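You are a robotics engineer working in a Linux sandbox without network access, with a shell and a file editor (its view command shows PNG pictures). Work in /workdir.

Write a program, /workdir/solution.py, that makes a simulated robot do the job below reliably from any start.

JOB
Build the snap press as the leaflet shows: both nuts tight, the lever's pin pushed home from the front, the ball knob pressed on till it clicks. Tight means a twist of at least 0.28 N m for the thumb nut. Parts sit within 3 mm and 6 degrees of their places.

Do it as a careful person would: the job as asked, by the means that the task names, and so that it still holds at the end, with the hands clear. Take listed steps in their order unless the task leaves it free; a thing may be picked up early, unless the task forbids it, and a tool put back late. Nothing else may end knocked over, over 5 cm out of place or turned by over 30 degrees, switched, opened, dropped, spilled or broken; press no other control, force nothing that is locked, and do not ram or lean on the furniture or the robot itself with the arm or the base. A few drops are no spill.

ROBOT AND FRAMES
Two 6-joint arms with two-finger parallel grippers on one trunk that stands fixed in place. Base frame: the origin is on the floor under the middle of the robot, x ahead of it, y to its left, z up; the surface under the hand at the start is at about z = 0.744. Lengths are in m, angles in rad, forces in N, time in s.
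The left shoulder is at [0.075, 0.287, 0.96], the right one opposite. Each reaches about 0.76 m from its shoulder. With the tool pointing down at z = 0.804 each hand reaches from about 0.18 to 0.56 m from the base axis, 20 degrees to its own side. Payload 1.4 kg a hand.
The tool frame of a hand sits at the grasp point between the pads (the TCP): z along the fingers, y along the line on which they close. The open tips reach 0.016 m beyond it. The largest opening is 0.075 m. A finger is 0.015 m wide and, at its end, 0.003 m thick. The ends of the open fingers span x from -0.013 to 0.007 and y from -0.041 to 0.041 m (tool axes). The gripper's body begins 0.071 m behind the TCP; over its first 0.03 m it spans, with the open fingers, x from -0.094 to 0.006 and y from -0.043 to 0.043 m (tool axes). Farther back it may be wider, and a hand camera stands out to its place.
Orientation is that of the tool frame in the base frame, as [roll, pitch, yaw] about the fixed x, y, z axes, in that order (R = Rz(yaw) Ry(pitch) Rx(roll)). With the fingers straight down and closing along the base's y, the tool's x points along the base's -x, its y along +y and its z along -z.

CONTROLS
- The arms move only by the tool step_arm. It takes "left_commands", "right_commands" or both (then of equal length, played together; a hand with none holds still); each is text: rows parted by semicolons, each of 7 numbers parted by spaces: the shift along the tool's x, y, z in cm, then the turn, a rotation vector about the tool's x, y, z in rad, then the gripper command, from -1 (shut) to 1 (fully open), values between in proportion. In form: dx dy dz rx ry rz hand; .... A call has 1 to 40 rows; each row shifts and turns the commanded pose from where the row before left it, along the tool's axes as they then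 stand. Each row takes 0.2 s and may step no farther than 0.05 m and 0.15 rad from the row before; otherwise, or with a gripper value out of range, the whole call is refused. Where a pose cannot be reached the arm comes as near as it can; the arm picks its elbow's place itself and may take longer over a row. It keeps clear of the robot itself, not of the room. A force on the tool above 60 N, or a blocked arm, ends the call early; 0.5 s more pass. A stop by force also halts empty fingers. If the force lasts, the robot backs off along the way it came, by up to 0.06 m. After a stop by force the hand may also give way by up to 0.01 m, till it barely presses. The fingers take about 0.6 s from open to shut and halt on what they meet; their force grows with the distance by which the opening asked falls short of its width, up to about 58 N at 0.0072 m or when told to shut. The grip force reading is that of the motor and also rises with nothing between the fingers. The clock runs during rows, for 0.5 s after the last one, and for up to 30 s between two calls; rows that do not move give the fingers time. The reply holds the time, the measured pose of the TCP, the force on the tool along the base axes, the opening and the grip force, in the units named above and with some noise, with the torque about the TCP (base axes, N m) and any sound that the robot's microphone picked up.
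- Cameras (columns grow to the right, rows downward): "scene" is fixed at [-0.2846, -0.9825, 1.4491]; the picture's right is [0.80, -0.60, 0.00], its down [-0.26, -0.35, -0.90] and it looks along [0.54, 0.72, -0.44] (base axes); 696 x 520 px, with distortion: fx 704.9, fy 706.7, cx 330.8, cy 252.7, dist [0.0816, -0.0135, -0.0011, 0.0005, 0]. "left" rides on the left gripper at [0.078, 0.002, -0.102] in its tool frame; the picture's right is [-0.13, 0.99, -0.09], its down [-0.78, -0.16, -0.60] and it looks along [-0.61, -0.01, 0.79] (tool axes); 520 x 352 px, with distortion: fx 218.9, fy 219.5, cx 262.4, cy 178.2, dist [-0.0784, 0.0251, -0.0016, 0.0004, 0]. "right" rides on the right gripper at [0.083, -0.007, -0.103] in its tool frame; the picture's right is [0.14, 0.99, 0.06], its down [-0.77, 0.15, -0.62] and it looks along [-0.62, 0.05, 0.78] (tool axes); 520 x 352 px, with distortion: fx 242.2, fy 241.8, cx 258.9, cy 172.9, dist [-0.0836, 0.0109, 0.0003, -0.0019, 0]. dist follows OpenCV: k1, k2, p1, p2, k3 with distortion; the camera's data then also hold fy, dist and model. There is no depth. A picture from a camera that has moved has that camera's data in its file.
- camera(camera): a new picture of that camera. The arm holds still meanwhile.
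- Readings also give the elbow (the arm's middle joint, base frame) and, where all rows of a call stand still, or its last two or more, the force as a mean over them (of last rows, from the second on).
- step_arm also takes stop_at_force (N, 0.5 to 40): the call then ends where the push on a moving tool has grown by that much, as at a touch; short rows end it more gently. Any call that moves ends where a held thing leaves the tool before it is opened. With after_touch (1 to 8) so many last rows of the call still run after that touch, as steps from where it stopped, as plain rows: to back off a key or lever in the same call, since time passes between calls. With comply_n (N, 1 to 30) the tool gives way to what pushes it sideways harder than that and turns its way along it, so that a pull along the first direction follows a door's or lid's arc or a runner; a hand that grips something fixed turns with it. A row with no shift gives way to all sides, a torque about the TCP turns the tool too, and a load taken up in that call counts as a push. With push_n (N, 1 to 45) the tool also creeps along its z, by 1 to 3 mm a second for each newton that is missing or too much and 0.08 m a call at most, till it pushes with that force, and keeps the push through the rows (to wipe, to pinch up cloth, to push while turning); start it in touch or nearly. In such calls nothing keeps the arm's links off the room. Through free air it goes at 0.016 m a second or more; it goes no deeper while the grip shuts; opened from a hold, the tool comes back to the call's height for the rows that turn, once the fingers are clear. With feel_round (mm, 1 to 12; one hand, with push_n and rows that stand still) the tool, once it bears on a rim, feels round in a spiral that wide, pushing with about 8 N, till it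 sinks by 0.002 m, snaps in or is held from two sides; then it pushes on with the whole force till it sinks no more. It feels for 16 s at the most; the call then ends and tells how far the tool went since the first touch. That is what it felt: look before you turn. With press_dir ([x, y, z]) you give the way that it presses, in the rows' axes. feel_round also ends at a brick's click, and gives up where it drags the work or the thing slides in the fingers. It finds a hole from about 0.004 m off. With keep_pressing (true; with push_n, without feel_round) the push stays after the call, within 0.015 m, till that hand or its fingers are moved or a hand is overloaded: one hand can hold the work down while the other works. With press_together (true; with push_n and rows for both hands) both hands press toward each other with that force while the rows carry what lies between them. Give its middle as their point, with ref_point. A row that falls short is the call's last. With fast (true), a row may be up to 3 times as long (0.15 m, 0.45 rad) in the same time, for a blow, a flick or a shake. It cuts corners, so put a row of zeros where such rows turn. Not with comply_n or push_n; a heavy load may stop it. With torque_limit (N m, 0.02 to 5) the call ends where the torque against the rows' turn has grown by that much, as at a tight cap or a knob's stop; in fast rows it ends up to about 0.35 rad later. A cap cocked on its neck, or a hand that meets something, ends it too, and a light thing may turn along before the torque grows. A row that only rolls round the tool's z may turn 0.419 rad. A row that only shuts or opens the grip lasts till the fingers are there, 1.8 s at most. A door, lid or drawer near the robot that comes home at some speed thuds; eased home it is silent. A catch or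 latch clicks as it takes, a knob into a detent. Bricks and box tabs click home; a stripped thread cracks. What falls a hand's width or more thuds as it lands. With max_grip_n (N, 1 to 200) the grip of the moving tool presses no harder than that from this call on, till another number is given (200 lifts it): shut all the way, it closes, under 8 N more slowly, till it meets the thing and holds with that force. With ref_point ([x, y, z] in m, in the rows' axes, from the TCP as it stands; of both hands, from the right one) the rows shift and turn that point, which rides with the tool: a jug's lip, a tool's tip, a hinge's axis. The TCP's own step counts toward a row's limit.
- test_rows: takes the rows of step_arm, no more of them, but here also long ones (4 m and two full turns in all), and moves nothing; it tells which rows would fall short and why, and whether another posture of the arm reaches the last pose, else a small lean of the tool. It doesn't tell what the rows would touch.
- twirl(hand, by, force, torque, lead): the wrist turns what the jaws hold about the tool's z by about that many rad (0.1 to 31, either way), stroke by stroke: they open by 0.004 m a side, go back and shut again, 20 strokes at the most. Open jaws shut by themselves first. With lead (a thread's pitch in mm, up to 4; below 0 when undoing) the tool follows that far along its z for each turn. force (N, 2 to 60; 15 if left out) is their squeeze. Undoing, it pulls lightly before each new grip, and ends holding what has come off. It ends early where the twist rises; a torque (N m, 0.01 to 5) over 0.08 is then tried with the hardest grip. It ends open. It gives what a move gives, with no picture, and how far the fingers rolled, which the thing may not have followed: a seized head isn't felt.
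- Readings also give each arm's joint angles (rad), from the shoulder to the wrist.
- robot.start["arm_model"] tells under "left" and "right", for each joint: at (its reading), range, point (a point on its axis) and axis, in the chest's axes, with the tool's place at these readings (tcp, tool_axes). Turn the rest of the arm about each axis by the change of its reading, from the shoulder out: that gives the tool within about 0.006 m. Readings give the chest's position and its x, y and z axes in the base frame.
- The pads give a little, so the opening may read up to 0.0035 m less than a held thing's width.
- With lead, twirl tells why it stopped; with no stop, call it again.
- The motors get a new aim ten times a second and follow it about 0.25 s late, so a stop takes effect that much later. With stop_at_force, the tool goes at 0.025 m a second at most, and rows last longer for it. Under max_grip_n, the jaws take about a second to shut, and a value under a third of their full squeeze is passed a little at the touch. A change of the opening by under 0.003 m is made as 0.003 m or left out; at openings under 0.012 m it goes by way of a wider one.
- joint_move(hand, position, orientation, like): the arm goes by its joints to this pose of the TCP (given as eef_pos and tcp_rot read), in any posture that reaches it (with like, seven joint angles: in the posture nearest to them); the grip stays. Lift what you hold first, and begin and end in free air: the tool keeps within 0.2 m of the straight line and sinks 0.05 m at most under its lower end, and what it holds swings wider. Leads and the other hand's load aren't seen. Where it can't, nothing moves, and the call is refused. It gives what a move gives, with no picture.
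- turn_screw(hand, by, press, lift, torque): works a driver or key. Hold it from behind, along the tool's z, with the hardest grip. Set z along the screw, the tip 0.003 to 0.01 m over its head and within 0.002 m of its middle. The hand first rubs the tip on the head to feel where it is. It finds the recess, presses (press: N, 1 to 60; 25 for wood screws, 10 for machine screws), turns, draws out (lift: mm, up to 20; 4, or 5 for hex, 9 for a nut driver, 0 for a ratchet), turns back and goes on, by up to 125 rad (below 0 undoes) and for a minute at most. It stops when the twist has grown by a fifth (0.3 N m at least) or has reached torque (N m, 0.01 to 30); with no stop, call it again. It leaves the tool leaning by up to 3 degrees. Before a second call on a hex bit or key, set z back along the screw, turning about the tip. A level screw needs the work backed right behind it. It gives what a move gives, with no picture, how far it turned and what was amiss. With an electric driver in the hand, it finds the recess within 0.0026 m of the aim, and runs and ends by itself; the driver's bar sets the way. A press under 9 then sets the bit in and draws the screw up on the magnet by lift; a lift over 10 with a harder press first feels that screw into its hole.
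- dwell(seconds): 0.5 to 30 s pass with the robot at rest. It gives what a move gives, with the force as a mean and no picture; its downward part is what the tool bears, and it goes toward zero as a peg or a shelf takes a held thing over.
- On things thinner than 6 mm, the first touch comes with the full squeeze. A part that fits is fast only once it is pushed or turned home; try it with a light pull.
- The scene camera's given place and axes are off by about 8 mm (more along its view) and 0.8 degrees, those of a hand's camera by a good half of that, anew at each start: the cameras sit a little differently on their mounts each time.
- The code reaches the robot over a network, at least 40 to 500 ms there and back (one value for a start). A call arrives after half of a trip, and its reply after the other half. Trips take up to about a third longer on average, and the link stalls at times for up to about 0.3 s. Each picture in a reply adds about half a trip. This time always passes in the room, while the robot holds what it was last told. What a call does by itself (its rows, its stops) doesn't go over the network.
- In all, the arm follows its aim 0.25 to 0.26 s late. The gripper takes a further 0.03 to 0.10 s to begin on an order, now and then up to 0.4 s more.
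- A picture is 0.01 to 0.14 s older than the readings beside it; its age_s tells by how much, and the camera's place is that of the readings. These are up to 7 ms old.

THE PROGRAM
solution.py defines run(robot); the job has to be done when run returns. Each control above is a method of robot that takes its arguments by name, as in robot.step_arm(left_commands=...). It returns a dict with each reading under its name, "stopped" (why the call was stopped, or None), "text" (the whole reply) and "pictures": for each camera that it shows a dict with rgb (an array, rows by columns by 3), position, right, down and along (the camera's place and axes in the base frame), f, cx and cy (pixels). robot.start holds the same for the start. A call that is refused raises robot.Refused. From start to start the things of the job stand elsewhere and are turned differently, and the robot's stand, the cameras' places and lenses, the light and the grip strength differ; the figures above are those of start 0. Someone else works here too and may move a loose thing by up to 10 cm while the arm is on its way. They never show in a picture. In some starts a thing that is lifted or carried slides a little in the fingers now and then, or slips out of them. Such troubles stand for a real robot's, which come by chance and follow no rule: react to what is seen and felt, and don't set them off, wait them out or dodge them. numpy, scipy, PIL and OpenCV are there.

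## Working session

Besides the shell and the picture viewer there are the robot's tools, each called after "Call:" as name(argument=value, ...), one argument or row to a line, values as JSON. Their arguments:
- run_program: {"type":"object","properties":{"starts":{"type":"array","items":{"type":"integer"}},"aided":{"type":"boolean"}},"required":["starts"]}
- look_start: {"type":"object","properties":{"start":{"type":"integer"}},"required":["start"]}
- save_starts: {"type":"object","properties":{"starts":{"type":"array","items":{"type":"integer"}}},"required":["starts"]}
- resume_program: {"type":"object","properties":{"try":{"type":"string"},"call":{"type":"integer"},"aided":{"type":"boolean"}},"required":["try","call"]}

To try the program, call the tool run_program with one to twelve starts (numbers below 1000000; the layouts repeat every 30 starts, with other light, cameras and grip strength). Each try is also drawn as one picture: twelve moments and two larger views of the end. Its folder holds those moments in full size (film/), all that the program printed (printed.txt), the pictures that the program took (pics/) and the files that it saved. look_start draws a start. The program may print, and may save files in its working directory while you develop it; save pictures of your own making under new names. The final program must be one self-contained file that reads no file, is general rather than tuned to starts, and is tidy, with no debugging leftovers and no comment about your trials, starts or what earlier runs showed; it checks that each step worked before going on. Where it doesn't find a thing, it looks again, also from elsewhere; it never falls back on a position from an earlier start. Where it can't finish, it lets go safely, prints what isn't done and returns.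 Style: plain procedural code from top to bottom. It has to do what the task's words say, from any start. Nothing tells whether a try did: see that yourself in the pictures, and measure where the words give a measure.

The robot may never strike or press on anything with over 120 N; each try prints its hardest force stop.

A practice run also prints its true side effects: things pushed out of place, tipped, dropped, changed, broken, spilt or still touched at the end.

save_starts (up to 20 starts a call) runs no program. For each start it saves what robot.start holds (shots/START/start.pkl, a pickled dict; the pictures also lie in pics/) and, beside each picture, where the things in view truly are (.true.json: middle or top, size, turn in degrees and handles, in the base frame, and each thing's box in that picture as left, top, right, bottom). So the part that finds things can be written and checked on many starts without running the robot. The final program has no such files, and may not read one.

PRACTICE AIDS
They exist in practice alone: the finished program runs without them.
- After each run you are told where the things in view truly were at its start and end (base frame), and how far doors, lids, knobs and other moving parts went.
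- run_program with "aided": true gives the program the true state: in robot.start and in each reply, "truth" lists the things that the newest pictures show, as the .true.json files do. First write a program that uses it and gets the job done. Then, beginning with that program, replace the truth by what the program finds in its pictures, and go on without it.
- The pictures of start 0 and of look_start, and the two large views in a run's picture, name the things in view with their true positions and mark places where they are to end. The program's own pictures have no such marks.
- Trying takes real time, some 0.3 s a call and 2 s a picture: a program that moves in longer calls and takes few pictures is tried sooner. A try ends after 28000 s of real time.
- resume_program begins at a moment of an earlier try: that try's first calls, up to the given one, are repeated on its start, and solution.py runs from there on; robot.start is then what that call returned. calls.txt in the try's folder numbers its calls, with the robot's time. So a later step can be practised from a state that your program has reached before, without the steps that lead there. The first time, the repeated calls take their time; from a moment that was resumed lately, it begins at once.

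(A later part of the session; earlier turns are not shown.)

Call:
run_program(
  starts=[84,85,86,87,88,89,91,92,93,94,95,96],
)

```text
start 84: the program ran to its end; ended at 1821 s after 1067 calls; force stops 0; side effects: none; picture: runs/050_start84/film.png
truly, at the start (base frame, m): die table middle [0.678, 0.345, 0.749], turned 178.0 degrees; edge fence middle [0.662, -0.305, 0.755], turned -30.0 degrees; lower die middle [0.528, -0.189, 0.776], turned -139.0 degrees; return spring middle [0.442, -0.124, 0.79], turned -87.0 degrees; return spring middle [0.447, -0.234, 0.79], turned -87.0 degrees; guide bar middle [0.372, 0.262, 0.767], turned -52.0 degrees; ram middle [0.559, -0.299, 0.795], turned 99.0 degrees; press head middle [0.548, 0.389, 0.781], turned 177.0 degrees; press lever middle [0.438, 0.333, 0.769], turned -51.0 degrees; pivot pin middle [0.543, -0.244, 0.771], turned 58.0 degrees; thumb nut middle [0.445, -0.179, 0.772], turned -35.0 degrees; thumb nut middle [0.45, -0.289, 0.772], turned -164.0 degrees; ball knob middle [0.372, -0.1, 0.757], turned 17.0 degrees; cone spring middle [0.433, -0.469, 0.775], turned -100.0 degrees; tension disc middle [0.443, -0.412, 0.769], turned -100.0 degrees; tension nut middle [0.494, -0.48, 0.773], turned -100.0 degrees
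truly, at the end (base frame, m): die table middle [0.484, 0.063, 0.766], turned 91.0 degrees; lower die middle [0.484, 0.063, 0.772], turned -144.0 degrees; return spring middle [0.486, -0.006, 0.784], turned 112.0 degrees; return spring middle [0.483, 0.132, 0.784], turned -52.0 degrees; guide bar middle [0.484, 0.063, 0.814], turned -89.0 degrees; ram middle [0.484, 0.063, 0.838], turned 137.0 degrees; press head middle [0.483, 0.064, 0.872], turned -89.0 degrees; press lever middle [0.483, 0.113, 0.888], turned 96.0 degrees; pivot pin middle [0.478, 0.04, 0.891], turned 90.0 degrees; thumb nut middle [0.483, 0.132, 0.864], turned 77.0 degrees; thumb nut middle [0.486, -0.006, 0.864], turned -6.0 degrees; ball knob middle [0.481, 0.191, 0.885], turned -177.0 degrees; tension disc middle [0.443, -0.412, 0.769], turned -100.0 degrees; cone spring middle [0.433, -0.469, 0.775], turned -100.0 degrees; parts board middle [0.447, 0.323, 0.751], turned -50.0 degrees; felt washer middle [0.504, -0.423, 0.769], turned -100.0 degrees
BUILT
2021

start 85: the program ran to its end; ended at 1702 s after 971 calls; force stops 0; side effects: none; picture: runs/050_start85/film.png
truly, at the start (base frame, m): die table middle [0.703, 0.228, 0.746], turned 16.0 degrees; edge fence middle [0.281, -0.393, 0.752], turned -5.0 degrees; lower die middle [0.458, -0.305, 0.773], turned -155.0 degrees; return spring middle [0.378, -0.236, 0.786], turned -94.0 degrees; return spring middle [0.37, -0.342, 0.786], turned -94.0 degrees; guide bar middle [0.34, 0.204, 0.764], turned 76.0 degrees; ram middle [0.467, -0.415, 0.791], turned 121.0 degrees; press head middle [0.573, 0.271, 0.777], turned -128.0 degrees; press lever middle [0.423, 0.209, 0.766], turned -110.0 degrees;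 pivot pin middle [0.463, -0.36, 0.768], turned -93.0 degrees; thumb nut middle [0.374, -0.289, 0.769], turned -48.0 degrees; thumb nut middle [0.366, -0.395, 0.769], turned 27.0 degrees; ball knob middle [0.316, -0.295, 0.754], turned -91.0 degrees; peg board middle [0.372, -0.315, 0.753], turned -94.0 degrees; pin rack middle [0.463, -0.36, 0.757], turned -85.0 degrees; parts board middle [0.414, 0.198, 0.749], turned -110.0 degrees
truly, at the end (base frame, m): die table middle [0.438, -0.048, 0.763], turned -97.0 degrees; edge fence middle [0.474, -0.052, 0.77], turned 83.0 degrees; lower die middle [0.437, -0.048, 0.769], turned -152.0 degrees; return spring middle [0.429, -0.115, 0.781], turned -139.0 degrees; return spring middle [0.446, 0.018, 0.781], turned 15.0 degrees; guide bar middle [0.437, -0.048, 0.81], turned 83.0 degrees; ram middle [0.437, -0.047, 0.833], turned 162.0 degrees; press head middle [0.437, -0.047, 0.867], turned -97.0 degrees; press lever middle [0.443, 0.001, 0.882], turned 84.0 degrees; pivot pin middle [0.429, -0.069, 0.884], turned -97.0 degrees; thumb nut middle [0.445, 0.018, 0.858], turned 39.0 degrees; thumb nut middle [0.429, -0.114, 0.858], turned 128.0 degrees; ball knob middle [0.453, 0.075, 0.879], turned -11.0 degrees; peg board middle [0.372, -0.315, 0.753], turned -94.0 degrees; pin rack middle [0.463, -0.36, 0.757], turned -85.0 degrees; parts board middle [0.414, 0.198, 0.749], turned -110.0 degrees
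BUILT
1784

start 86: the program ran to its end; ended at 1690 s after 999 calls; force stops 0; side effects: none; picture: runs/050_start86/film.png
truly, at the start (base frame, m): die table middle [0.613, 0.577, 0.754], turned -44.0 degrees; edge fence middle [0.676, -0.167, 0.76], turned 6.0 degrees; lower die middle [0.511, -0.029, 0.78], turned -156.0 degrees; return spring middle [0.425, -0.033, 0.793], turned -79.0 degrees; return spring middle [0.445, -0.136, 0.793], turned -79.0 degrees; guide bar middle [0.313, 0.458, 0.771], turned 71.0 degrees; ram middle [0.525, -0.137, 0.798], turned 148.0 degrees; press head middle [0.353, 0.29, 0.775], turned -178.0 degrees; press lever middle [0.433, 0.457, 0.774], turned 98.0 degrees; pivot pin middle [0.518, -0.083, 0.775], turned -31.0 degrees; thumb nut middle [0.435, -0.084, 0.776], turned -85.0 degrees; thumb nut middle [0.455, -0.188, 0.776], turned 155.0 degrees; ball knob middle [0.354, -0.091, 0.762], turned -107.0 degrees; cone spring middle [0.467, -0.382, 0.781], turned -65.0 degrees; tension disc middle [0.442, -0.328, 0.775], turned -65.0 degrees; peg board middle [0.483, -0.342, 0.763], turned -65.0 degrees
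truly, at the end (base frame, m): die table middle [0.458, 0.156, 0.771], turned 94.0 degrees; edge fence middle [0.495, 0.159, 0.777], turned 93.0 degrees; lower die middle [0.459, 0.157, 0.776], turned 120.0 degrees; return spring middle [0.462, 0.091, 0.788], turned -69.0 degrees; return spring middle [0.454, 0.223, 0.788], turned -27.0 degrees; guide bar middle [0.458, 0.156, 0.817], turned -87.0 degrees; ram middle [0.458, 0.157, 0.84], turned -69.0 degrees; press head middle [0.458, 0.157, 0.873], turned -87.0 degrees; press lever middle [0.456, 0.205, 0.888], turned 101.0 degrees; pivot pin middle [0.454, 0.135, 0.89], turned -88.0 degrees; thumb nut middle [0.454, 0.222, 0.864], turned -41.0 degrees; thumb nut middle [0.462, 0.091, 0.864], turned -154.0 degrees; ball knob middle [0.452, 0.279, 0.885], turned 2.0 degrees; tension disc middle [0.442, -0.328, 0.775], turned -65.0 degrees; cone spring middle [0.467, -0.382, 0.781], turned -65.0 degrees; felt washer middle [0.499, -0.302, 0.775], turned -65.0 degrees
BUILT
1909

start 87: the program ran to its end; ended at 2119 s after 1174 calls; force stops 0; side effects: none; picture: runs/050_start87/film.png
truly, at the start (base frame, m): die table middle [0.327, 0.272, 0.739], turned -6.0 degrees; edge fence middle [0.584, -0.18, 0.745], turned -16.0 degrees; lower die middle [0.48, -0.164, 0.766], turned 11.0 degrees; return spring middle [0.364, -0.032, 0.78], turned -94.0 degrees; return spring middle [0.357, -0.141, 0.78], turned -94.0 degrees; guide bar middle [0.339, 0.453, 0.755], turned 92.0 degrees; ram middle [0.428, -0.265, 0.785], turned -158.0 degrees; press head middle [0.402, 0.063, 0.778], turned -30.0 degrees; press lever middle [0.417, 0.419, 0.756], turned 69.0 degrees; pivot pin middle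 [0.454, -0.214, 0.761], turned -136.0 degrees; thumb nut middle [0.361, -0.087, 0.762], turned -88.0 degrees; thumb nut middle [0.354, -0.196, 0.762], turned -96.0 degrees; ball knob middle [0.26, -0.164, 0.747], turned -10.0 degrees; peg board middle [0.359, -0.114, 0.746], turned -94.0 degrees; pin rack middle [0.454, -0.214, 0.75], turned -117.0 degrees; tension disc middle [0.323, -0.392, 0.757], turned -129.0 degrees
truly, at the end (base frame, m): die table middle [0.403, 0.102, 0.757], turned -90.0 degrees; edge fence middle [0.442, 0.102, 0.763], turned 90.0 degrees; lower die middle [0.404, 0.102, 0.762], turned 2.0 degrees; return spring middle [0.403, 0.033, 0.774], turned -135.0 degrees; return spring middle [0.403, 0.17, 0.774], turned -98.0 degrees; guide bar middle [0.404, 0.102, 0.804], turned -90.0 degrees; ram middle [0.404, 0.102, 0.828], turned -123.0 degrees; press head middle [0.404, 0.101, 0.862], turned -90.0 degrees; press lever middle [0.404, 0.15, 0.878], turned -87.0 degrees; pivot pin middle [0.398, 0.078, 0.88], turned -91.0 degrees; thumb nut middle [0.404, 0.17, 0.854], turned 37.0 degrees; thumb nut middle [0.404, 0.033, 0.854], turned 144.0 degrees; ball knob middle [0.404, 0.227, 0.875], turned -178.0 degrees; tension disc middle [0.323, -0.392, 0.757], turned -129.0 degrees; cone spring middle [0.29, -0.434, 0.763], turned -129.0 degrees; felt washer middle [0.368, -0.428, 0.757], turned -129.0 degrees
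BUILT
2471

start 88: the program ran to its end; ended at 1639 s after 895 calls; force stops 0; side effects: none; picture: runs/050_start88/film.png
truly, at the start (base frame, m): die table middle [0.642, 0.254, 0.743], turned 0.0 degrees; edge fence middle [0.616, -0.461, 0.749], turned -12.0 degrees; lower die middle [0.47, -0.229, 0.77], turned 3.0 degrees; return spring middle [0.394, -0.25, 0.784], turned -99.0 degrees; return spring middle [0.376, -0.358, 0.784], turned -99.0 degrees; guide bar middle [0.305, 0.222, 0.759], turned 84.0 degrees; ram middle [0.506, -0.337, 0.789], turned -34.0 degrees; press head middle [0.633, 0.304, 0.775], turned 85.0 degrees; press lever middle [0.394, 0.233, 0.762], turned -96.0 degrees; pivot pin middle [0.488, -0.283, 0.765], turned 4.0 degrees; thumb nut middle [0.385, -0.304, 0.766], turned -156.0 degrees; thumb nut middle [0.367, -0.412, 0.766], turned 42.0 degrees; ball knob middle [0.311, -0.282, 0.751], turned -7.0 degrees; peg board middle [0.381, -0.331, 0.75], turned -99.0 degrees; pin rack middle [0.488, -0.283, 0.753], turned -71.0 degrees; parts board middle [0.391, 0.214, 0.745], turned -96.0 degrees
truly, at the end (base frame, m): die table middle [0.425, -0.046, 0.76], turned -91.0 degrees; edge fence middle [0.464, -0.046, 0.767], turned 89.0 degrees; lower die middle [0.425, -0.046, 0.766], turned -10.0 degrees; return spring middle [0.424, -0.115, 0.778], turned -99.0 degrees; return spring middle [0.426, 0.022, 0.778], turned 107.0 degrees; guide bar middle [0.425, -0.045, 0.808], turned 89.0 degrees; ram middle [0.425, -0.046, 0.832], turned -14.0 degrees; press head middle [0.425, -0.046, 0.866], turned -91.0 degrees; press lever middle [0.426, 0.004, 0.882], turned 90.0 degrees; pivot pin middle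 [0.419, -0.069, 0.885], turned -91.0 degrees; thumb nut middle [0.427, 0.023, 0.858], turned 12.0 degrees; thumb nut middle [0.424, -0.115, 0.858], turned -85.0 degrees; ball knob middle [0.428, 0.081, 0.879], turned -179.0 degrees; peg board middle [0.381, -0.331, 0.75], turned -99.0 degrees; parts board middle [0.391, 0.214, 0.745], turned -96.0 degrees; pin rack middle [0.488, -0.283, 0.753], turned -71.0 degrees
BUILT
1831

start 89: the program ran to its end; ended at 2190 s after 997 calls; force stops 3, the hardest at 68 N; side effects: press pin is still touched; picture: runs/050_start89/film.png
truly, at the start (base frame, m): die table middle [0.52, 0.471, 0.738], turned -49.0 degrees; edge fence middle [0.553, -0.111, 0.744], turned -136.0 degrees; lower die middle [0.427, -0.002, 0.765], turned 38.0 degrees; return spring middle [0.355, -0.019, 0.778], turned -89.0 degrees; return spring middle [0.357, -0.127, 0.778], turned -89.0 degrees; guide bar middle [0.258, 0.473, 0.755], turned 109.0 degrees; ram middle [0.465, -0.108, 0.783], turned 141.0 degrees; press head middle [0.448, 0.548, 0.767], turned -39.0 degrees; press lever middle [0.315, 0.503, 0.757], turned -97.0 degrees; pivot pin middle [0.446, -0.055, 0.759], turned 132.0 degrees; thumb nut middle [0.356, -0.073, 0.76], turned -154.0 degrees; thumb nut middle [0.357, -0.182, 0.76], turned 47.0 degrees; ball knob middle [0.263, 0.042, 0.746], turned 84.0 degrees; cone spring middle [0.356, -0.416, 0.765], turned -59.0 degrees; tension disc middle [0.324, -0.364, 0.759], turned -59.0 degrees; tension nut middle [0.411, -0.382, 0.763], turned -59.0 degrees
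truly, at the end (base frame, m): die table middle [0.372, 0.167, 0.755], turned 95.0 degrees; edge fence middle [0.41, 0.17, 0.761], turned -84.0 degrees; lower die middle [0.372, 0.167, 0.761], turned 153.0 degrees; return spring middle [0.378, 0.099, 0.772], turned 66.0 degrees; return spring middle [0.367, 0.234, 0.772], turned -91.0 degrees; guide bar middle [0.372, 0.167, 0.802], turned -85.0 degrees; ram middle [0.371, 0.167, 0.826], turned 128.0 degrees; press head middle [0.371, 0.167, 0.86], turned -85.0 degrees; press lever middle [0.263, -0.036, 0.737], turned 35.0 degrees; pivot pin middle [0.3, -0.337, 1.022], turned 55.0 degrees; thumb nut middle [0.366, 0.234, 0.851], turned 59.0 degrees; thumb nut middle [0.378, 0.099, 0.851], turned -75.0 degrees; ball knob middle [0.263, 0.042, 0.746], turned 84.0 degrees; tension disc middle [0.324, -0.364, 0.759], turned -59.0 degrees; felt washer middle [0.38, -0.331, 0.759], turned -59.0 degrees; cone spring middle [0.356, -0.416, 0.765], turned -59.0 degrees
the pin cannot be fitted
3855

start 91: the program ran to its end; ended at 1844 s after 970 calls; force stops 0; side effects: none; picture: runs/050_start91/film.png
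truly, at the start (base frame, m): die table middle [0.696, 0.461, 0.74], turned 12.0 degrees; edge fence middle [0.77, -0.101, 0.747], turned 31.0 degrees; lower die middle [0.593, -0.131, 0.768], turned 127.0 degrees; return spring middle [0.47, -0.046, 0.782], turned -81.0 degrees; return spring middle [0.486, -0.157, 0.782], turned -81.0 degrees; guide bar middle [0.33, 0.428, 0.758], turned -80.0 degrees; ram middle [0.574, -0.245, 0.787], turned 176.0 degrees; press head middle [0.391, 0.181, 0.763], turned -59.0 degrees; press lever middle [0.443, 0.444, 0.761], turned 126.0 degrees; pivot pin middle [0.583, -0.188, 0.763], turned -139.0 degrees; thumb nut middle [0.478, -0.102, 0.764], turned 85.0 degrees; thumb nut middle [0.495, -0.212, 0.764], turned -119.0 degrees; ball knob middle [0.396, -0.119, 0.749], turned -78.0 degrees; cone spring middle [0.475, -0.435, 0.765], turned -102.0 degrees; tension disc middle [0.487, -0.381, 0.759], turned -102.0 degrees; tension nut middle [0.533, -0.448, 0.763], turned -102.0 degrees
truly, at the end (base frame, m): die table middle [0.504, 0.14, 0.758], turned -84.0 degrees; lower die middle [0.504, 0.14, 0.764], turned 152.0 degrees; return spring middle [0.511, 0.071, 0.776], turned -70.0 degrees; return spring middle [0.498, 0.209, 0.776], turned -41.0 degrees; guide bar middle [0.505, 0.14, 0.807], turned 96.0 degrees; ram middle [0.504, 0.14, 0.831], turned -141.0 degrees; press head middle [0.505, 0.14, 0.866], turned -85.0 degrees; press lever middle [0.499, 0.19, 0.882], turned 98.0 degrees; pivot pin middle [0.501, 0.116, 0.885], turned 96.0 degrees; thumb nut middle [0.497, 0.21, 0.858], turned -167.0 degrees; thumb nut middle [0.511, 0.07, 0.858], turned 9.0 degrees; ball knob middle [0.491, 0.269, 0.879],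 turned 4.0 degrees; tension disc middle [0.487, -0.381, 0.759], turned -102.0 degrees; cone spring middle [0.475, -0.435, 0.765], turned -102.0 degrees; peg board middle [0.51, -0.414, 0.748], turned -102.0 degrees; parts board middle [0.437, 0.427, 0.743], turned -80.0 degrees
BUILT
1929

start 92: the program ran to its end; ended at 3157 s after 1288 calls; force stops 0; side effects: press fence on the floor; picture: runs/050_start92/film.png
truly, at the start (base frame, m): die table middle [0.451, 0.172, 0.752], turned -159.0 degrees; edge fence middle [0.556, -0.412, 0.759], turned -179.0 degrees; lower die middle [0.55, -0.139, 0.78], turned -171.0 degrees; return spring middle [0.434, -0.124, 0.794], turned -70.0 degrees; return spring middle [0.472, -0.229, 0.794], turned -70.0 degrees; guide bar middle [0.388, 0.337, 0.769], turned -89.0 degrees; ram middle [0.583, -0.25, 0.799], turned -10.0 degrees; press head middle [0.614, 0.387, 0.774], turned -74.0 degrees; press lever middle [0.46, 0.355, 0.772], turned -89.0 degrees; pivot pin middle [0.567, -0.195, 0.775], turned -4.0 degrees; thumb nut middle [0.453, -0.176, 0.776], turned 80.0 degrees; thumb nut middle [0.491, -0.281, 0.776], turned 68.0 degrees; ball knob middle [0.381, -0.209, 0.761], turned -163.0 degrees; peg board middle [0.462, -0.202, 0.76], turned -70.0 degrees; pin rack middle [0.567, -0.195, 0.763], turned -74.0 degrees; tension disc middle [0.508, -0.478, 0.77], turned -117.0 degrees
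truly, at the end (base frame, m): die table middle [0.509, 0.04, 0.77], turned 90.0 degrees; edge fence middle [0.194, -0.117, 0.013], turned 159.0 degrees; lower die middle [0.509, 0.04, 0.776], turned 175.0 degrees; return spring middle [0.434, -0.124, 0.794], turned -70.0 degrees; return spring middle [0.472, -0.229, 0.794], turned -70.0 degrees; guide bar middle [0.388, 0.337, 0.769], turned -89.0 degrees; ram middle [0.583, -0.25, 0.799], turned -10.0 degrees; press head middle [0.404, 0.123, 0.774], turned -120.0 degrees; press lever middle [0.46, 0.355, 0.772], turned -89.0 degrees; pivot pin middle [0.566, -0.195, 0.775], turned -4.0 degrees; thumb nut middle [0.453, -0.176, 0.776], turned 80.0 degrees; thumb nut middle [0.491, -0.281, 0.776], turned 68.0 degrees; ball knob middle [0.381, -0.209, 0.761], turned -163.0 degrees; parts board middle [0.468, 0.339, 0.754], turned -89.0 degrees; peg board middle [0.462, -0.202, 0.76], turned -70.0 degrees; tension disc middle [0.508, -0.478, 0.77], turned -117.0 degrees
the fence cannot be fitted
3189

start 93: the program ran to its end; ended at 2138 s after 973 calls; force stops 0; side effects: none; picture: runs/050_start93/film.png
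truly, at the start (base frame, m): die table middle [0.322, 0.197, 0.757], turned -96.0 degrees; edge fence middle [0.345, -0.054, 0.763], turned -124.0 degrees; lower die middle [0.51, -0.117, 0.784], turned -6.0 degrees; return spring middle [0.428, -0.086, 0.798], turned -86.0 degrees; return spring middle [0.435, -0.196, 0.798], turned -86.0 degrees; guide bar middle [0.288, 0.389, 0.774], turned -76.0 degrees; ram middle [0.534, -0.228, 0.803], turned -112.0 degrees; press head middle [0.392, 0.152, 0.796], turned -75.0 degrees; press lever middle [0.369, 0.434, 0.776], turned -76.0 degrees; pivot pin middle [0.522, -0.172, 0.779], turned -71.0 degrees; thumb nut middle [0.431, -0.141, 0.78], turned 23.0 degrees; thumb nut middle [0.438, -0.251, 0.78], turned -114.0 degrees; ball knob middle [0.367, -0.126, 0.765], turned -81.0 degrees; parts board middle [0.37, 0.409, 0.759], turned -76.0 degrees; peg board middle [0.433, -0.168, 0.764], turned -86.0 degrees; tension disc middle [0.422, -0.383, 0.775], turned -82.0 degrees
truly, at the end (base frame, m): die table middle [0.441, 0.103, 0.774], turned -82.0 degrees; edge fence middle [0.479, 0.107, 0.781], turned 96.0 degrees; lower die middle [0.441, 0.102, 0.78], turned -5.0 degrees; return spring middle [0.448, 0.034, 0.792], turned 111.0 degrees; return spring middle [0.434, 0.171, 0.792], turned -56.0 degrees; guide bar middle [0.441, 0.102, 0.822], turned 96.0 degrees; ram middle [0.441, 0.103, 0.846], turned -75.0 degrees; press head middle [0.441, 0.103, 0.88], turned -84.0 degrees; press lever middle [0.37, 0.435, 0.776], turned -76.0 degrees; pivot pin middle [0.522, -0.172, 0.779], turned -71.0 degrees; thumb nut middle [0.434, 0.171, 0.872], turned 12.0 degrees; thumb nut middle [0.448, 0.034, 0.872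], turned -22.0 degrees; ball knob middle [0.367, -0.126, 0.765], turned -81.0 degrees; tension disc middle [0.422, -0.383, 0.775], turned -82.0 degrees; cone spring middle [0.429, -0.436, 0.78], turned -82.0 degrees; felt washer middle [0.479, -0.375, 0.774], turned -82.0 degrees
the pin cannot be fitted
1938

start 94: the program ran to its end; ended at 1965 s after 1090 calls; force stops 0; side effects: none; picture: runs/050_start94/film.png
truly, at the start (base frame, m): die table middle [0.772, 0.32, 0.738], turned 53.0 degrees; edge fence middle [0.624, -0.344, 0.744], turned 57.0 degrees; lower die middle [0.554, -0.257, 0.765], turned -144.0 degrees; return spring middle [0.45, -0.207, 0.778], turned -99.0 degrees; return spring middle [0.432, -0.314, 0.778], turned -99.0 degrees; guide bar middle [0.429, 0.3, 0.755], turned -91.0 degrees; ram middle [0.545, -0.369, 0.783], turned 31.0 degrees; press head middle [0.466, 0.158, 0.77], turned 83.0 degrees; press lever middle [0.517, 0.281, 0.758], turned 136.0 degrees; pivot pin middle [0.55, -0.313, 0.759], turned -89.0 degrees; thumb nut middle [0.441, -0.261, 0.76], turned 59.0 degrees; thumb nut middle [0.424, -0.367, 0.76], turned 101.0 degrees; ball knob middle [0.371, -0.185, 0.746], turned -110.0 degrees; cone spring middle [0.401, -0.56, 0.765], turned -119.0 degrees; tension disc middle [0.43, -0.508, 0.758], turned -119.0 degrees; tension nut middle [0.456, -0.59, 0.762], turned -119.0 degrees
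truly, at the end (base frame, m): die table middle [0.518, -0.038, 0.755], turned 85.0 degrees; lower die middle [0.518, -0.038, 0.761], turned -140.0 degrees; return spring middle [0.513, -0.105, 0.772], turned -100.0 degrees; return spring middle [0.524, 0.029, 0.772], turned -47.0 degrees; guide bar middle [0.519, -0.038, 0.802], turned 85.0 degrees; ram middle [0.519, -0.038, 0.825], turned 54.0 degrees; press head middle [0.519, -0.037, 0.859], turned -95.0 degrees; press lever middle [0.523, 0.012, 0.874], turned 83.0 degrees; pivot pin middle [0.512, -0.059, 0.877], turned -95.0 degrees; thumb nut middle [0.524, 0.029, 0.851], turned -176.0 degrees; thumb nut middle [0.513, -0.105, 0.851], turned 72.0 degrees; ball knob middle [0.529, 0.087, 0.871], turned -2.0 degrees; peg board middle [0.436, -0.287, 0.745], turned -99.0 degrees; tension disc middle [0.43, -0.508, 0.758], turned -119.0 degrees; parts board middle [0.518, 0.262, 0.74], turned -102.0 degrees; cone spring middle [0.401, -0.56, 0.765], turned -119.0 degrees
BUILT
2105

start 95: the program ran to its end; ended at 1451 s after 872 calls; force stops 0; side effects: none; picture: runs/050_start95/film.png
truly, at the start (base frame, m): die table middle [0.73, 0.428, 0.744], turned 178.0 degrees; edge fence middle [0.337, -0.399, 0.75], turned 130.0 degrees; lower die middle [0.516, -0.176, 0.77], turned 54.0 degrees; return spring middle [0.434, -0.167, 0.784], turned -95.0 degrees; return spring middle [0.424, -0.274, 0.784], turned -95.0 degrees; guide bar middle [0.395, 0.351, 0.76], turned 92.0 degrees; ram middle [0.521, -0.287, 0.789], turned -22.0 degrees; press head middle [0.429, 0.157, 0.765], turned -151.0 degrees; press lever middle [0.478, 0.368, 0.762], turned -92.0 degrees; pivot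 pin middle [0.519, -0.231, 0.765], turned 46.0 degrees; thumb nut middle [0.429, -0.221, 0.766], turned -55.0 degrees; thumb nut middle [0.419, -0.328, 0.766], turned -78.0 degrees; ball knob middle [0.338, -0.164, 0.752], turned -51.0 degrees; peg board middle [0.427, -0.248, 0.751], turned -95.0 degrees; pin rack middle [0.519, -0.231, 0.754], turned -87.0 degrees; felt washer middle [0.42, -0.457, 0.764], turned -39.0 degrees
truly, at the end (base frame, m): die table middle [0.486, 0.047, 0.761], turned -94.0 degrees; edge fence middle [0.522, 0.044, 0.767], turned 87.0 degrees; lower die middle [0.485, 0.046, 0.767], turned 44.0 degrees; return spring middle [0.481, -0.021, 0.778], turned -45.0 degrees; return spring middle [0.49, 0.113, 0.778], turned -66.0 degrees; guide bar middle [0.485, 0.046, 0.808], turned -94.0 degrees; ram middle [0.485, 0.046, 0.831], turned 23.0 degrees; press head middle [0.485, 0.047, 0.864], turned -94.0 degrees; press lever middle [0.488, 0.095, 0.88], turned 88.0 degrees; pivot pin middle [0.478, 0.024, 0.882], turned -94.0 degrees; thumb nut middle [0.489, 0.113, 0.856], turned -81.0 degrees; thumb nut middle [0.481, -0.021, 0.856], turned -64.0 degrees; ball knob middle [0.493, 0.17, 0.876], turned -35.0 degrees; felt washer middle [0.42, -0.457, 0.764], turned -39.0 degrees; tension disc middle [0.382, -0.505, 0.764], turned -39.0 degrees; peg board middle [0.427, -0.247, 0.751], turned -96.0 degrees
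BUILT
1545

start 96: the program ran to its end; ended at 2174 s after 1096 calls; force stops 0; side effects: none; picture: runs/050_start96/film.png
truly, at the start (base frame, m): die table middle [0.628, 0.377, 0.741], turned -50.0 degrees; edge fence middle [0.319, -0.406, 0.747], turned -144.0 degrees; lower die middle [0.464, -0.142, 0.769], turned 92.0 degrees; return spring middle [0.382, -0.143, 0.783], turned -91.0 degrees; return spring middle [0.38, -0.254, 0.783], turned -91.0 degrees; guide bar middle [0.377, 0.321, 0.757], turned 102.0 degrees; ram middle [0.458, -0.257, 0.788], turned 65.0 degrees; press head middle [0.332, 0.116, 0.773], turned -57.0 degrees; press lever middle [0.443, 0.374, 0.76], turned -82.0 degrees; pivot pin middle [0.461, -0.199, 0.763], turned -118.0 degrees; thumb nut middle [0.381, -0.199, 0.764], turned -54.0 degrees; thumb nut middle [0.379, -0.31, 0.764], turned 119.0 degrees; ball knob middle [0.306, -0.145, 0.749], turned 178.0 degrees; peg board middle [0.381, -0.226, 0.748], turned -91.0 degrees; pin rack middle [0.461, -0.199, 0.752], turned -93.0 degrees; leaflet middle [0.626, 0.021, 0.87], turned -91.0 degrees
truly, at the end (base frame, m): die table middle [0.428, 0.042, 0.759], turned -92.0 degrees; edge fence middle [0.468, 0.041, 0.765], turned -92.0 degrees; lower die middle [0.429, 0.042, 0.765], turned 86.0 degrees; return spring middle [0.432, 0.112, 0.777], turned -81.0 degrees; return spring middle [0.426, -0.026, 0.777], turned -12.0 degrees; guide bar middle [0.428, 0.042, 0.807], turned 88.0 degrees; ram middle [0.429, 0.041, 0.831], turned 101.0 degrees; press head middle [0.429, 0.041, 0.866], turned -92.0 degrees; press lever middle [0.431, 0.091, 0.882], turned 86.0 degrees; pivot pin middle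 [0.422, 0.018, 0.884], turned 88.0 degrees; thumb nut middle [0.432, 0.112, 0.857], turned -129.0 degrees; thumb nut middle [0.426, -0.027, 0.857], turned 79.0 degrees; ball knob middle [0.434, 0.169, 0.879], turned 0.0 degrees; tension disc middle [0.352, -0.478, 0.762], turned -97.0 degrees; peg board middle [0.381, -0.226, 0.748], turned -91.0 degrees; felt washer middle [0.415, -0.486, 0.762], turned -97.0 degrees
BUILT
2178
```

```bash
cd /workdir; cat > tools/lg.sh <<'E'
#!/bin/bash
# lg.sh RUN FROM TO
grep -v '^       \[' /workdir/runs/$1/log.txt | awk '/look/{l=$2;next}{print l+0,$0}' | sed 's/  */ /g' | cut -c1-${4:-130} | awk -v a=${2:-0} -v b=${3:-9999} '$1>=a && $1<=b' | uniq -c | sed 's/^ *1 //'
E
chmod +x tools/lg.sh; grep CHECK runs/050_start93/log.txt | tail -3; tools/lg.sh 050_start93 $(grep 'CHECKPOINT.*pin' runs/050_start93/log.txt | cut -d' ' -f2) | head -50
```

```text
CHECKPOINT 709 10 pin t=1479
CHECKPOINT 972 stop t=2132
CHECKPOINT 973 end t=2137
709 confirm nut 2 [0.57] [ 0.1 0.1 1.6 1.4 0.3 -0. ]
709 DONE nut 2 [ 0.1 0.1 1.6 1.4 0.3 -0. ]
709 CHECKPOINT 709 10 pin t=1479
709 pick lever left 4.3 skew 0
717 grip lever left w 9.8 13.3 s 0.975 [ 1.4 -0.3 -1.8]
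717 Trying again: the fingers missed the lever
727 find_near lever [0.25 0.29 0.27 0.26 0.27 0.19] [0.341 0.5 0.781] [ 0.049 -0.034 0.998]
727 confirm lever [0.66 0.61] [ -54.3 431.8 -117.6 -0.7 3. -167.7]
729 confirm lever [0.72] [ -53.8 431.4 -118.8 -1. 3.2 -167.6]
729 pick lever left 3.7 skew 0
737 grip lever left w 9.8 13.0 s 0.975 [-0.5 -0. -0.2]
737 Trying again: the fingers missed the lever
746 find_near lever [0.24 0.24 0.19 0.2 0.19 0.17] [0.341 0.502 0.777] [-0.003 -0.044 0.999]
746 confirm lever [0.58 0.74] [ -53.4 433. -119.7 1.1 3.6 -167.6]
748 confirm lever [0.54] [ -53.5 432.8 -119.8 2.4 4.3 -167.7]
748 pick lever left 5.6 skew 0
756 grip lever left w 9.8 13.0 s 0.975 [-2.5 0.7 0. ]
756 Trying again: the fingers missed the lever
765 find_near lever [0.23 0.24 0.22 0.21 0.2 0.17] [0.339 0.5 0.778] [ 0.009 -0.015 1. ]
765 confirm lever [0.7 0.72] [ -55.2 431.5 -119.3 0. 2.6 -166.3]
767 confirm lever [0.63] [ -55. 431.4 -119. 0.2 3.4 -166.4]
767 pick lever left 3.8 skew 0
775 grip lever left w 9.8 13.3 s 0.975 [-0.4 0.2 -1.2]
775 Trying again: the fingers missed the lever
784 find_near lever [0.19 0.19 0.21 0.19 0.18 0.16] [0.339 0.502 0.779] [-0.116 -0.049 0.992]
784 confirm lever [0.61 0.61] [ -54.8 432.4 -117.4 2.3 3.6 -166.4]
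787 confirm lever [0.65] [ -54.9 432. -118.7 1. 3.5 -166.4]
787 pick lever left 3.8 skew 0
795 grip lever left w 9.8 12.8 s 0.975 [ 2.3 -0.6 0.4]
795 Trying again: the fingers missed the lever
805 find_near lever [0.26 0.24 0.27 0.29 0.28 0.22] [0.342 0.502 0.77 ] [-0.048 0.028 0.998]
805 confirm lever [0.66 0.74] [ -52.8 431.8 -121.5 3.5 3.1 -168.2]
807 confirm lever [0.66] [ -53.7 431.4 -119.9 2.6 3.6 -168.2]
807 pick lever left 4.3 skew 0
815 grip lever left w 9.8 13.0 s 0.975 [-1.7 0.2 -0.5]
815 Trying again: the fingers missed the lever
824 find_near lever [0.16 0.19 0.15 0.15 0.15 0.13] [0.339 0.502 0.776] [ 0.042 -0.025 0.999]
824 confirm lever [0.6 0.67] [ -54.3 432.6 -120.7 -0.9 2.4 -167.1]
826 confirm lever [0.57] [ -54.5 432.6 -120.6 -0.4 3. -167.2]
826 pick lever left 4.0 skew 0
834 grip lever left w 9.8 13.3 s 0.975 [-2.7 0.3 -2.5]
834 Trying again: the fingers missed the lever
844 find_near lever [0.21 0.16 0.19 0.16 0.17 0.15] [0.338 0.501 0.778] [-0.04 -0.032 0.999]
844 confirm lever [0.58 0.64] [ -56.2 431.6 -119.3 2.3 3.2 -165.7]
846 confirm lever [0.63] [ -56.1 431.6 -118.8 1.8 3.7 -165.8]
846 pick lever left 3.9 skew 0
854 grip lever left w 9.8 13.0 s 0.975 [-1.2 0. -0.2]
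854 Trying again: the fingers missed the lever
863 find_near lever [0.28 0.28 0.21 0.23 0.22 0.25] [0.338 0.501 0.776] [-0.013 0.029 1. ]
863 confirm lever [0.57 0.61] [ -55.8 431.3 -120.1 -0.5 -0.1 -165.5]
```

```bash
cd /workdir; tools/lg.sh 050_start89 $(grep 'CHECKPOINT.*pin' runs/050_start89/log.txt | cut -d' ' -f2) | head -90
```

```text
662 confirm nut 2 [0.75] [-0.2 -0. 2.4 0.6 0.3 -0.1]
662 DONE nut 2 [-0.2 -0. 2.4 0.6 0.3 -0.1]
662 CHECKPOINT 662 10 pin t=1110
662 pick lever left 0.6 skew 0
673 grip lever left w 9.7 9.4 s 0.966 [ 0.1 -0. 0. ]
678 carry lever 0.2
688 entered lever 1
701 place [ 0.3 0.8 -0.3 -0.2 0.2 0.5]
705 find_near pin [0.03 0. 0.1 0.09 0.09 0.08 0.11] [ 0.426 -0.065 0.769] [0. 0. 1.]
705 confirm pin [0.67 0.72] [-110.6 -203.7 -66.4 33.8 85.4 33.2]
707 confirm pin [0.54] [-110.6 -203.8 -66.2 34.2 85.4 32.8]
707 pick pin right 4.8 skew 0
715 grip pin right w 16.9 16.3 s 0.965 [-1.4 -0.3 -0.9]
719 carry pin inf
719 aside pin 1000
719 aside lever 3.3
729 confirm lever [0.71] [-111.9 -28.2 -137.2 -0.4 0.1 -0. ]
729 meeting pin right 7.4 5.1 13.1 0.48
740 grip pin left w 7.3 6.6 s 0.965 [0.3 1.3 0.4]
746 carry pin inf
746 aside pin 3.3
755 confirm pin [0.44] [-137.2 -187.8 95.7 -59.9 79.4 80.1]
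755 pick pin right 1.1 skew 0
764 grip pin right w 16.9 16.6 s 0.965 [-0.3 -0.3 1.4]
768 carry pin 0.5
768 Trying again: the lever had to be set aside for the pin
768 pick lever left 0.9 skew 0
777 grip lever left w 9.6 9.4 s 0.965 [ 0.3 -0.9 -0. ]
781 carry lever 0.1
790 entered lever 1
802 place [-0. -0.3 -0.2 0. 0.2 0.4]
802 carry pin 0.5
811 shaft -110 0.65 0.81 -110
811 aside pin 1000
811 [812] right hand out of reach, approached as far as the arm can: row 6 (row 6: the arm would meet the other arm; short by 0.01
811 [813] right hand out of reach, approached as far as the arm can: row 1 (row 1: the arm would meet the other arm; short by 0.02
811 [814] right hand out of reach, approached as far as the arm can: row 1 (row 1: the arm would meet the other arm; short by 0.02
811 Trying again: the right arm was stopped
811 carry lever 1.6
826 entered lever 1
840 place [0.2 0.4 0.2 0. 0.3 0.4]
840 carry pin inf
840 aside pin 1000
840 aside lever 3.2
850 confirm lever [0.68] [ 65. 159.4 -135.6 -1.6 -0.4 59.3]
850 meeting pin right 8.3 5.7 11.0 0.58
855 Trying again: the pin is not where it was
855 aside pin 1000
855 pick lever left 0.8 skew 0
865 grip lever left w 9.6 9.4 s 0.964 [-1.3 0.5 0.1]
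869 carry lever 0.1
878 entered lever 1
890 place [ 0.2 0.4 -0.1 -0.2 -0.3 0.3]
890 carry pin inf
890 aside pin 1000
890 aside lever 4.7
900 confirm lever [0.77] [-113. 29.7 -137. -1.2 1.1 0.2]
900 meeting pin right 8.2 5.7 12.4 0.35
905 Trying again: the pin is not where it was
905 pick lever left 1.4 skew 0
915 grip lever left w 9.6 9.4 s 0.964 [-1.8 -0.2 -0.6]
919 carry lever 0.1
919 [920] stopped in row 7 (left hand): the held thing left the tool; the commanded pose is now the measured one heard: thud | sto
919 Trying again: the lever slipped out
926 find_near lever [0.26 0.18 0.23 0.22 0.23 0.13] [0.293 0.15 0.739] [-1. 0. 0.017]
926 confirm lever [0.64 0.66] [ -63.4 21.5 -141.1 -12.2 89.6 13.6]
928 confirm lever [0.67] [ -63.8 21.1 -141.3 -12.1 89.1 13.6]
932 find_near lever [0.27 0.27 0.2 0.24 0.24 0.24] [0.293 0.15 0.738] [-1. 0.001 0.016]
932 confirm lever [0.79 0.69] [ -62.8 22.6 -141.6 -12. 88.8 14. ]
934 confirm lever [0.71] [ -63.2 21.8 -141.1 -12.1 88.9 13.8]
934 pick lever left 25.5 skew 0
942 grip lever left w 17.4 17.0 s 0.964 [-0.2 0.4 -0.3]
946 carry lever inf
946 aside lever 100.8
946 aside pin 1000
946 [948] right hand out of reach, approached as far as the arm can: row 29 (row 29: the arm would meet the robot's body; short by
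946 [949] right hand out of reach, approached as far as the arm can: row 6 (row 6: the arm would meet the robot's body; short by 0
946 [950] right hand out of reach, approached as far as the arm can: row 11 (row 11: the arm would meet the robot's body; short by
946 Trying again: the right arm was stopped
946 carry lever inf
946 aside lever 100.8
946 aside pin 1000
946 [951] right hand out of reach, approached as far as the arm can: row 1 (row 1: the arm would meet the robot's body; short by 0
946 [952] right hand out of reach, approached as far as the arm can: row 12 (row 12: the arm would meet the robot's body; short by
946 [953] right hand out of reach, approached as far as the arm can: row 3 (row 3: the arm would meet the robot's body; short by 0
946 Trying again: the right arm was stopped
946 aside lever 100.8
946 aside pin 1000
946 carry lever inf
946 aside lever 100.8
```

```bash
cd /workdir; tools/lg.sh 050_start92 $(grep 'CHECKPOINT.*fence' runs/050_start92/log.txt | cut -d' ' -f2) | head -40
```

```text
127 confirm lower die [0.63 0.77] [0.1 0.1 0.4 0.1 0.1 0. ]
127 DONE lower die [0.1 0.1 0.4 0.1 0.1 0. ]
127 CHECKPOINT 127 2 fence t=194
133 find_near fence [0.32 0.33 0.28 0.28 0.29 0.27] [ 0.559 -0.421 0.742] [-0.008 -0.006 1. ]
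133 confirm fence [0.67 0.75] [ 8.3 -454.7 -17.1 -0.4 -0.1 91.5]
135 confirm fence [0.68] [ 8.2 -454.7 -17.1 -0.4 0.2 91.5]
135 pick fence right 16.6 skew 0
143 grip fence right w 15.9 15.3 s 0.995 [-0.3 0.1 0.4]
149 carry fence inf
149 aside fence 16.2
157 confirm fence [0.69] [-159.2 -101.3 -16.8 -0.4 -0.3 90.3]
161 find_near fence [0.36 0.36 0.33 0.33 0.33 0.33] [ 0.397 -0.064 0.742] [-0.035 0.01 0.999]
161 confirm fence [0.71 0.72] [-158.4 -98.8 -17.6 3.8 3. -89.7]
163 confirm fence [0.55] [-159. -99.5 -16.9 3.4 2.6 -89.7]
163 pick fence left 13.3 skew 0
172 grip fence left w 15.9 15.3 s 0.995 [-0.1 1. -0.5]
176 carry fence 9.6
176 aside fence 23.0
176 meeting fence left 30.6 28.5 23.4 0.42
186 grip fence right w 15.9 15.6 s 0.995 [ 0.2 -1.2 -0.4]
192 carry fence inf
192 aside fence 1000
192 meeting fence right 24.1 21.7 23.0 0.3
203 grip fence left w 15.9 15.3 s 0.995 [ 0.2 -0. 0.2]
209 carry fence inf
209 aside fence 23.1
218 confirm fence [0.68] [-159.1 77.8 -17.2 0. -0.1 -120.1]
222 find_near fence [0.32 0.28 0.27 0.28 0.28 0.27] [0.399 0.11 0.741] [-0.019 0.001 1. ]
222 confirm fence [0.65 0.82] [-159.9 78.5 -18. 0. 0.4 -120. ]
224 confirm fence [0.75] [-159.4 78.5 -17.7 0.2 0.4 -120. ]
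224 pick fence left 12.9 skew 0
232 grip fence left w 15.9 15.6 s 0.995 [-0.7 -0.2 -0.6]
236 carry fence inf
236 aside fence 23.3
244 confirm fence [0.69] [-155.6 43.3 -17. 0.1 -0.1 -119.9]
248 find_near fence [0.3 0.32 0.28 0.28 0.28 0.27] [0.402 0.074 0.742] [0.053 0.006 0.999]
248 confirm fence [0.75 0.6 ] [-156. 41.7 -18.5 -5.1 -3.8 -119.7]
250 confirm fence [0.73] [-155.7 41.9 -18.4 -3.7 -2.8 -119.8]
250 pick fence left 16.0 skew 0
258 grip fence left w 15.9 15.6 s 0.995 [-1.3 1.6 -1.1]
```

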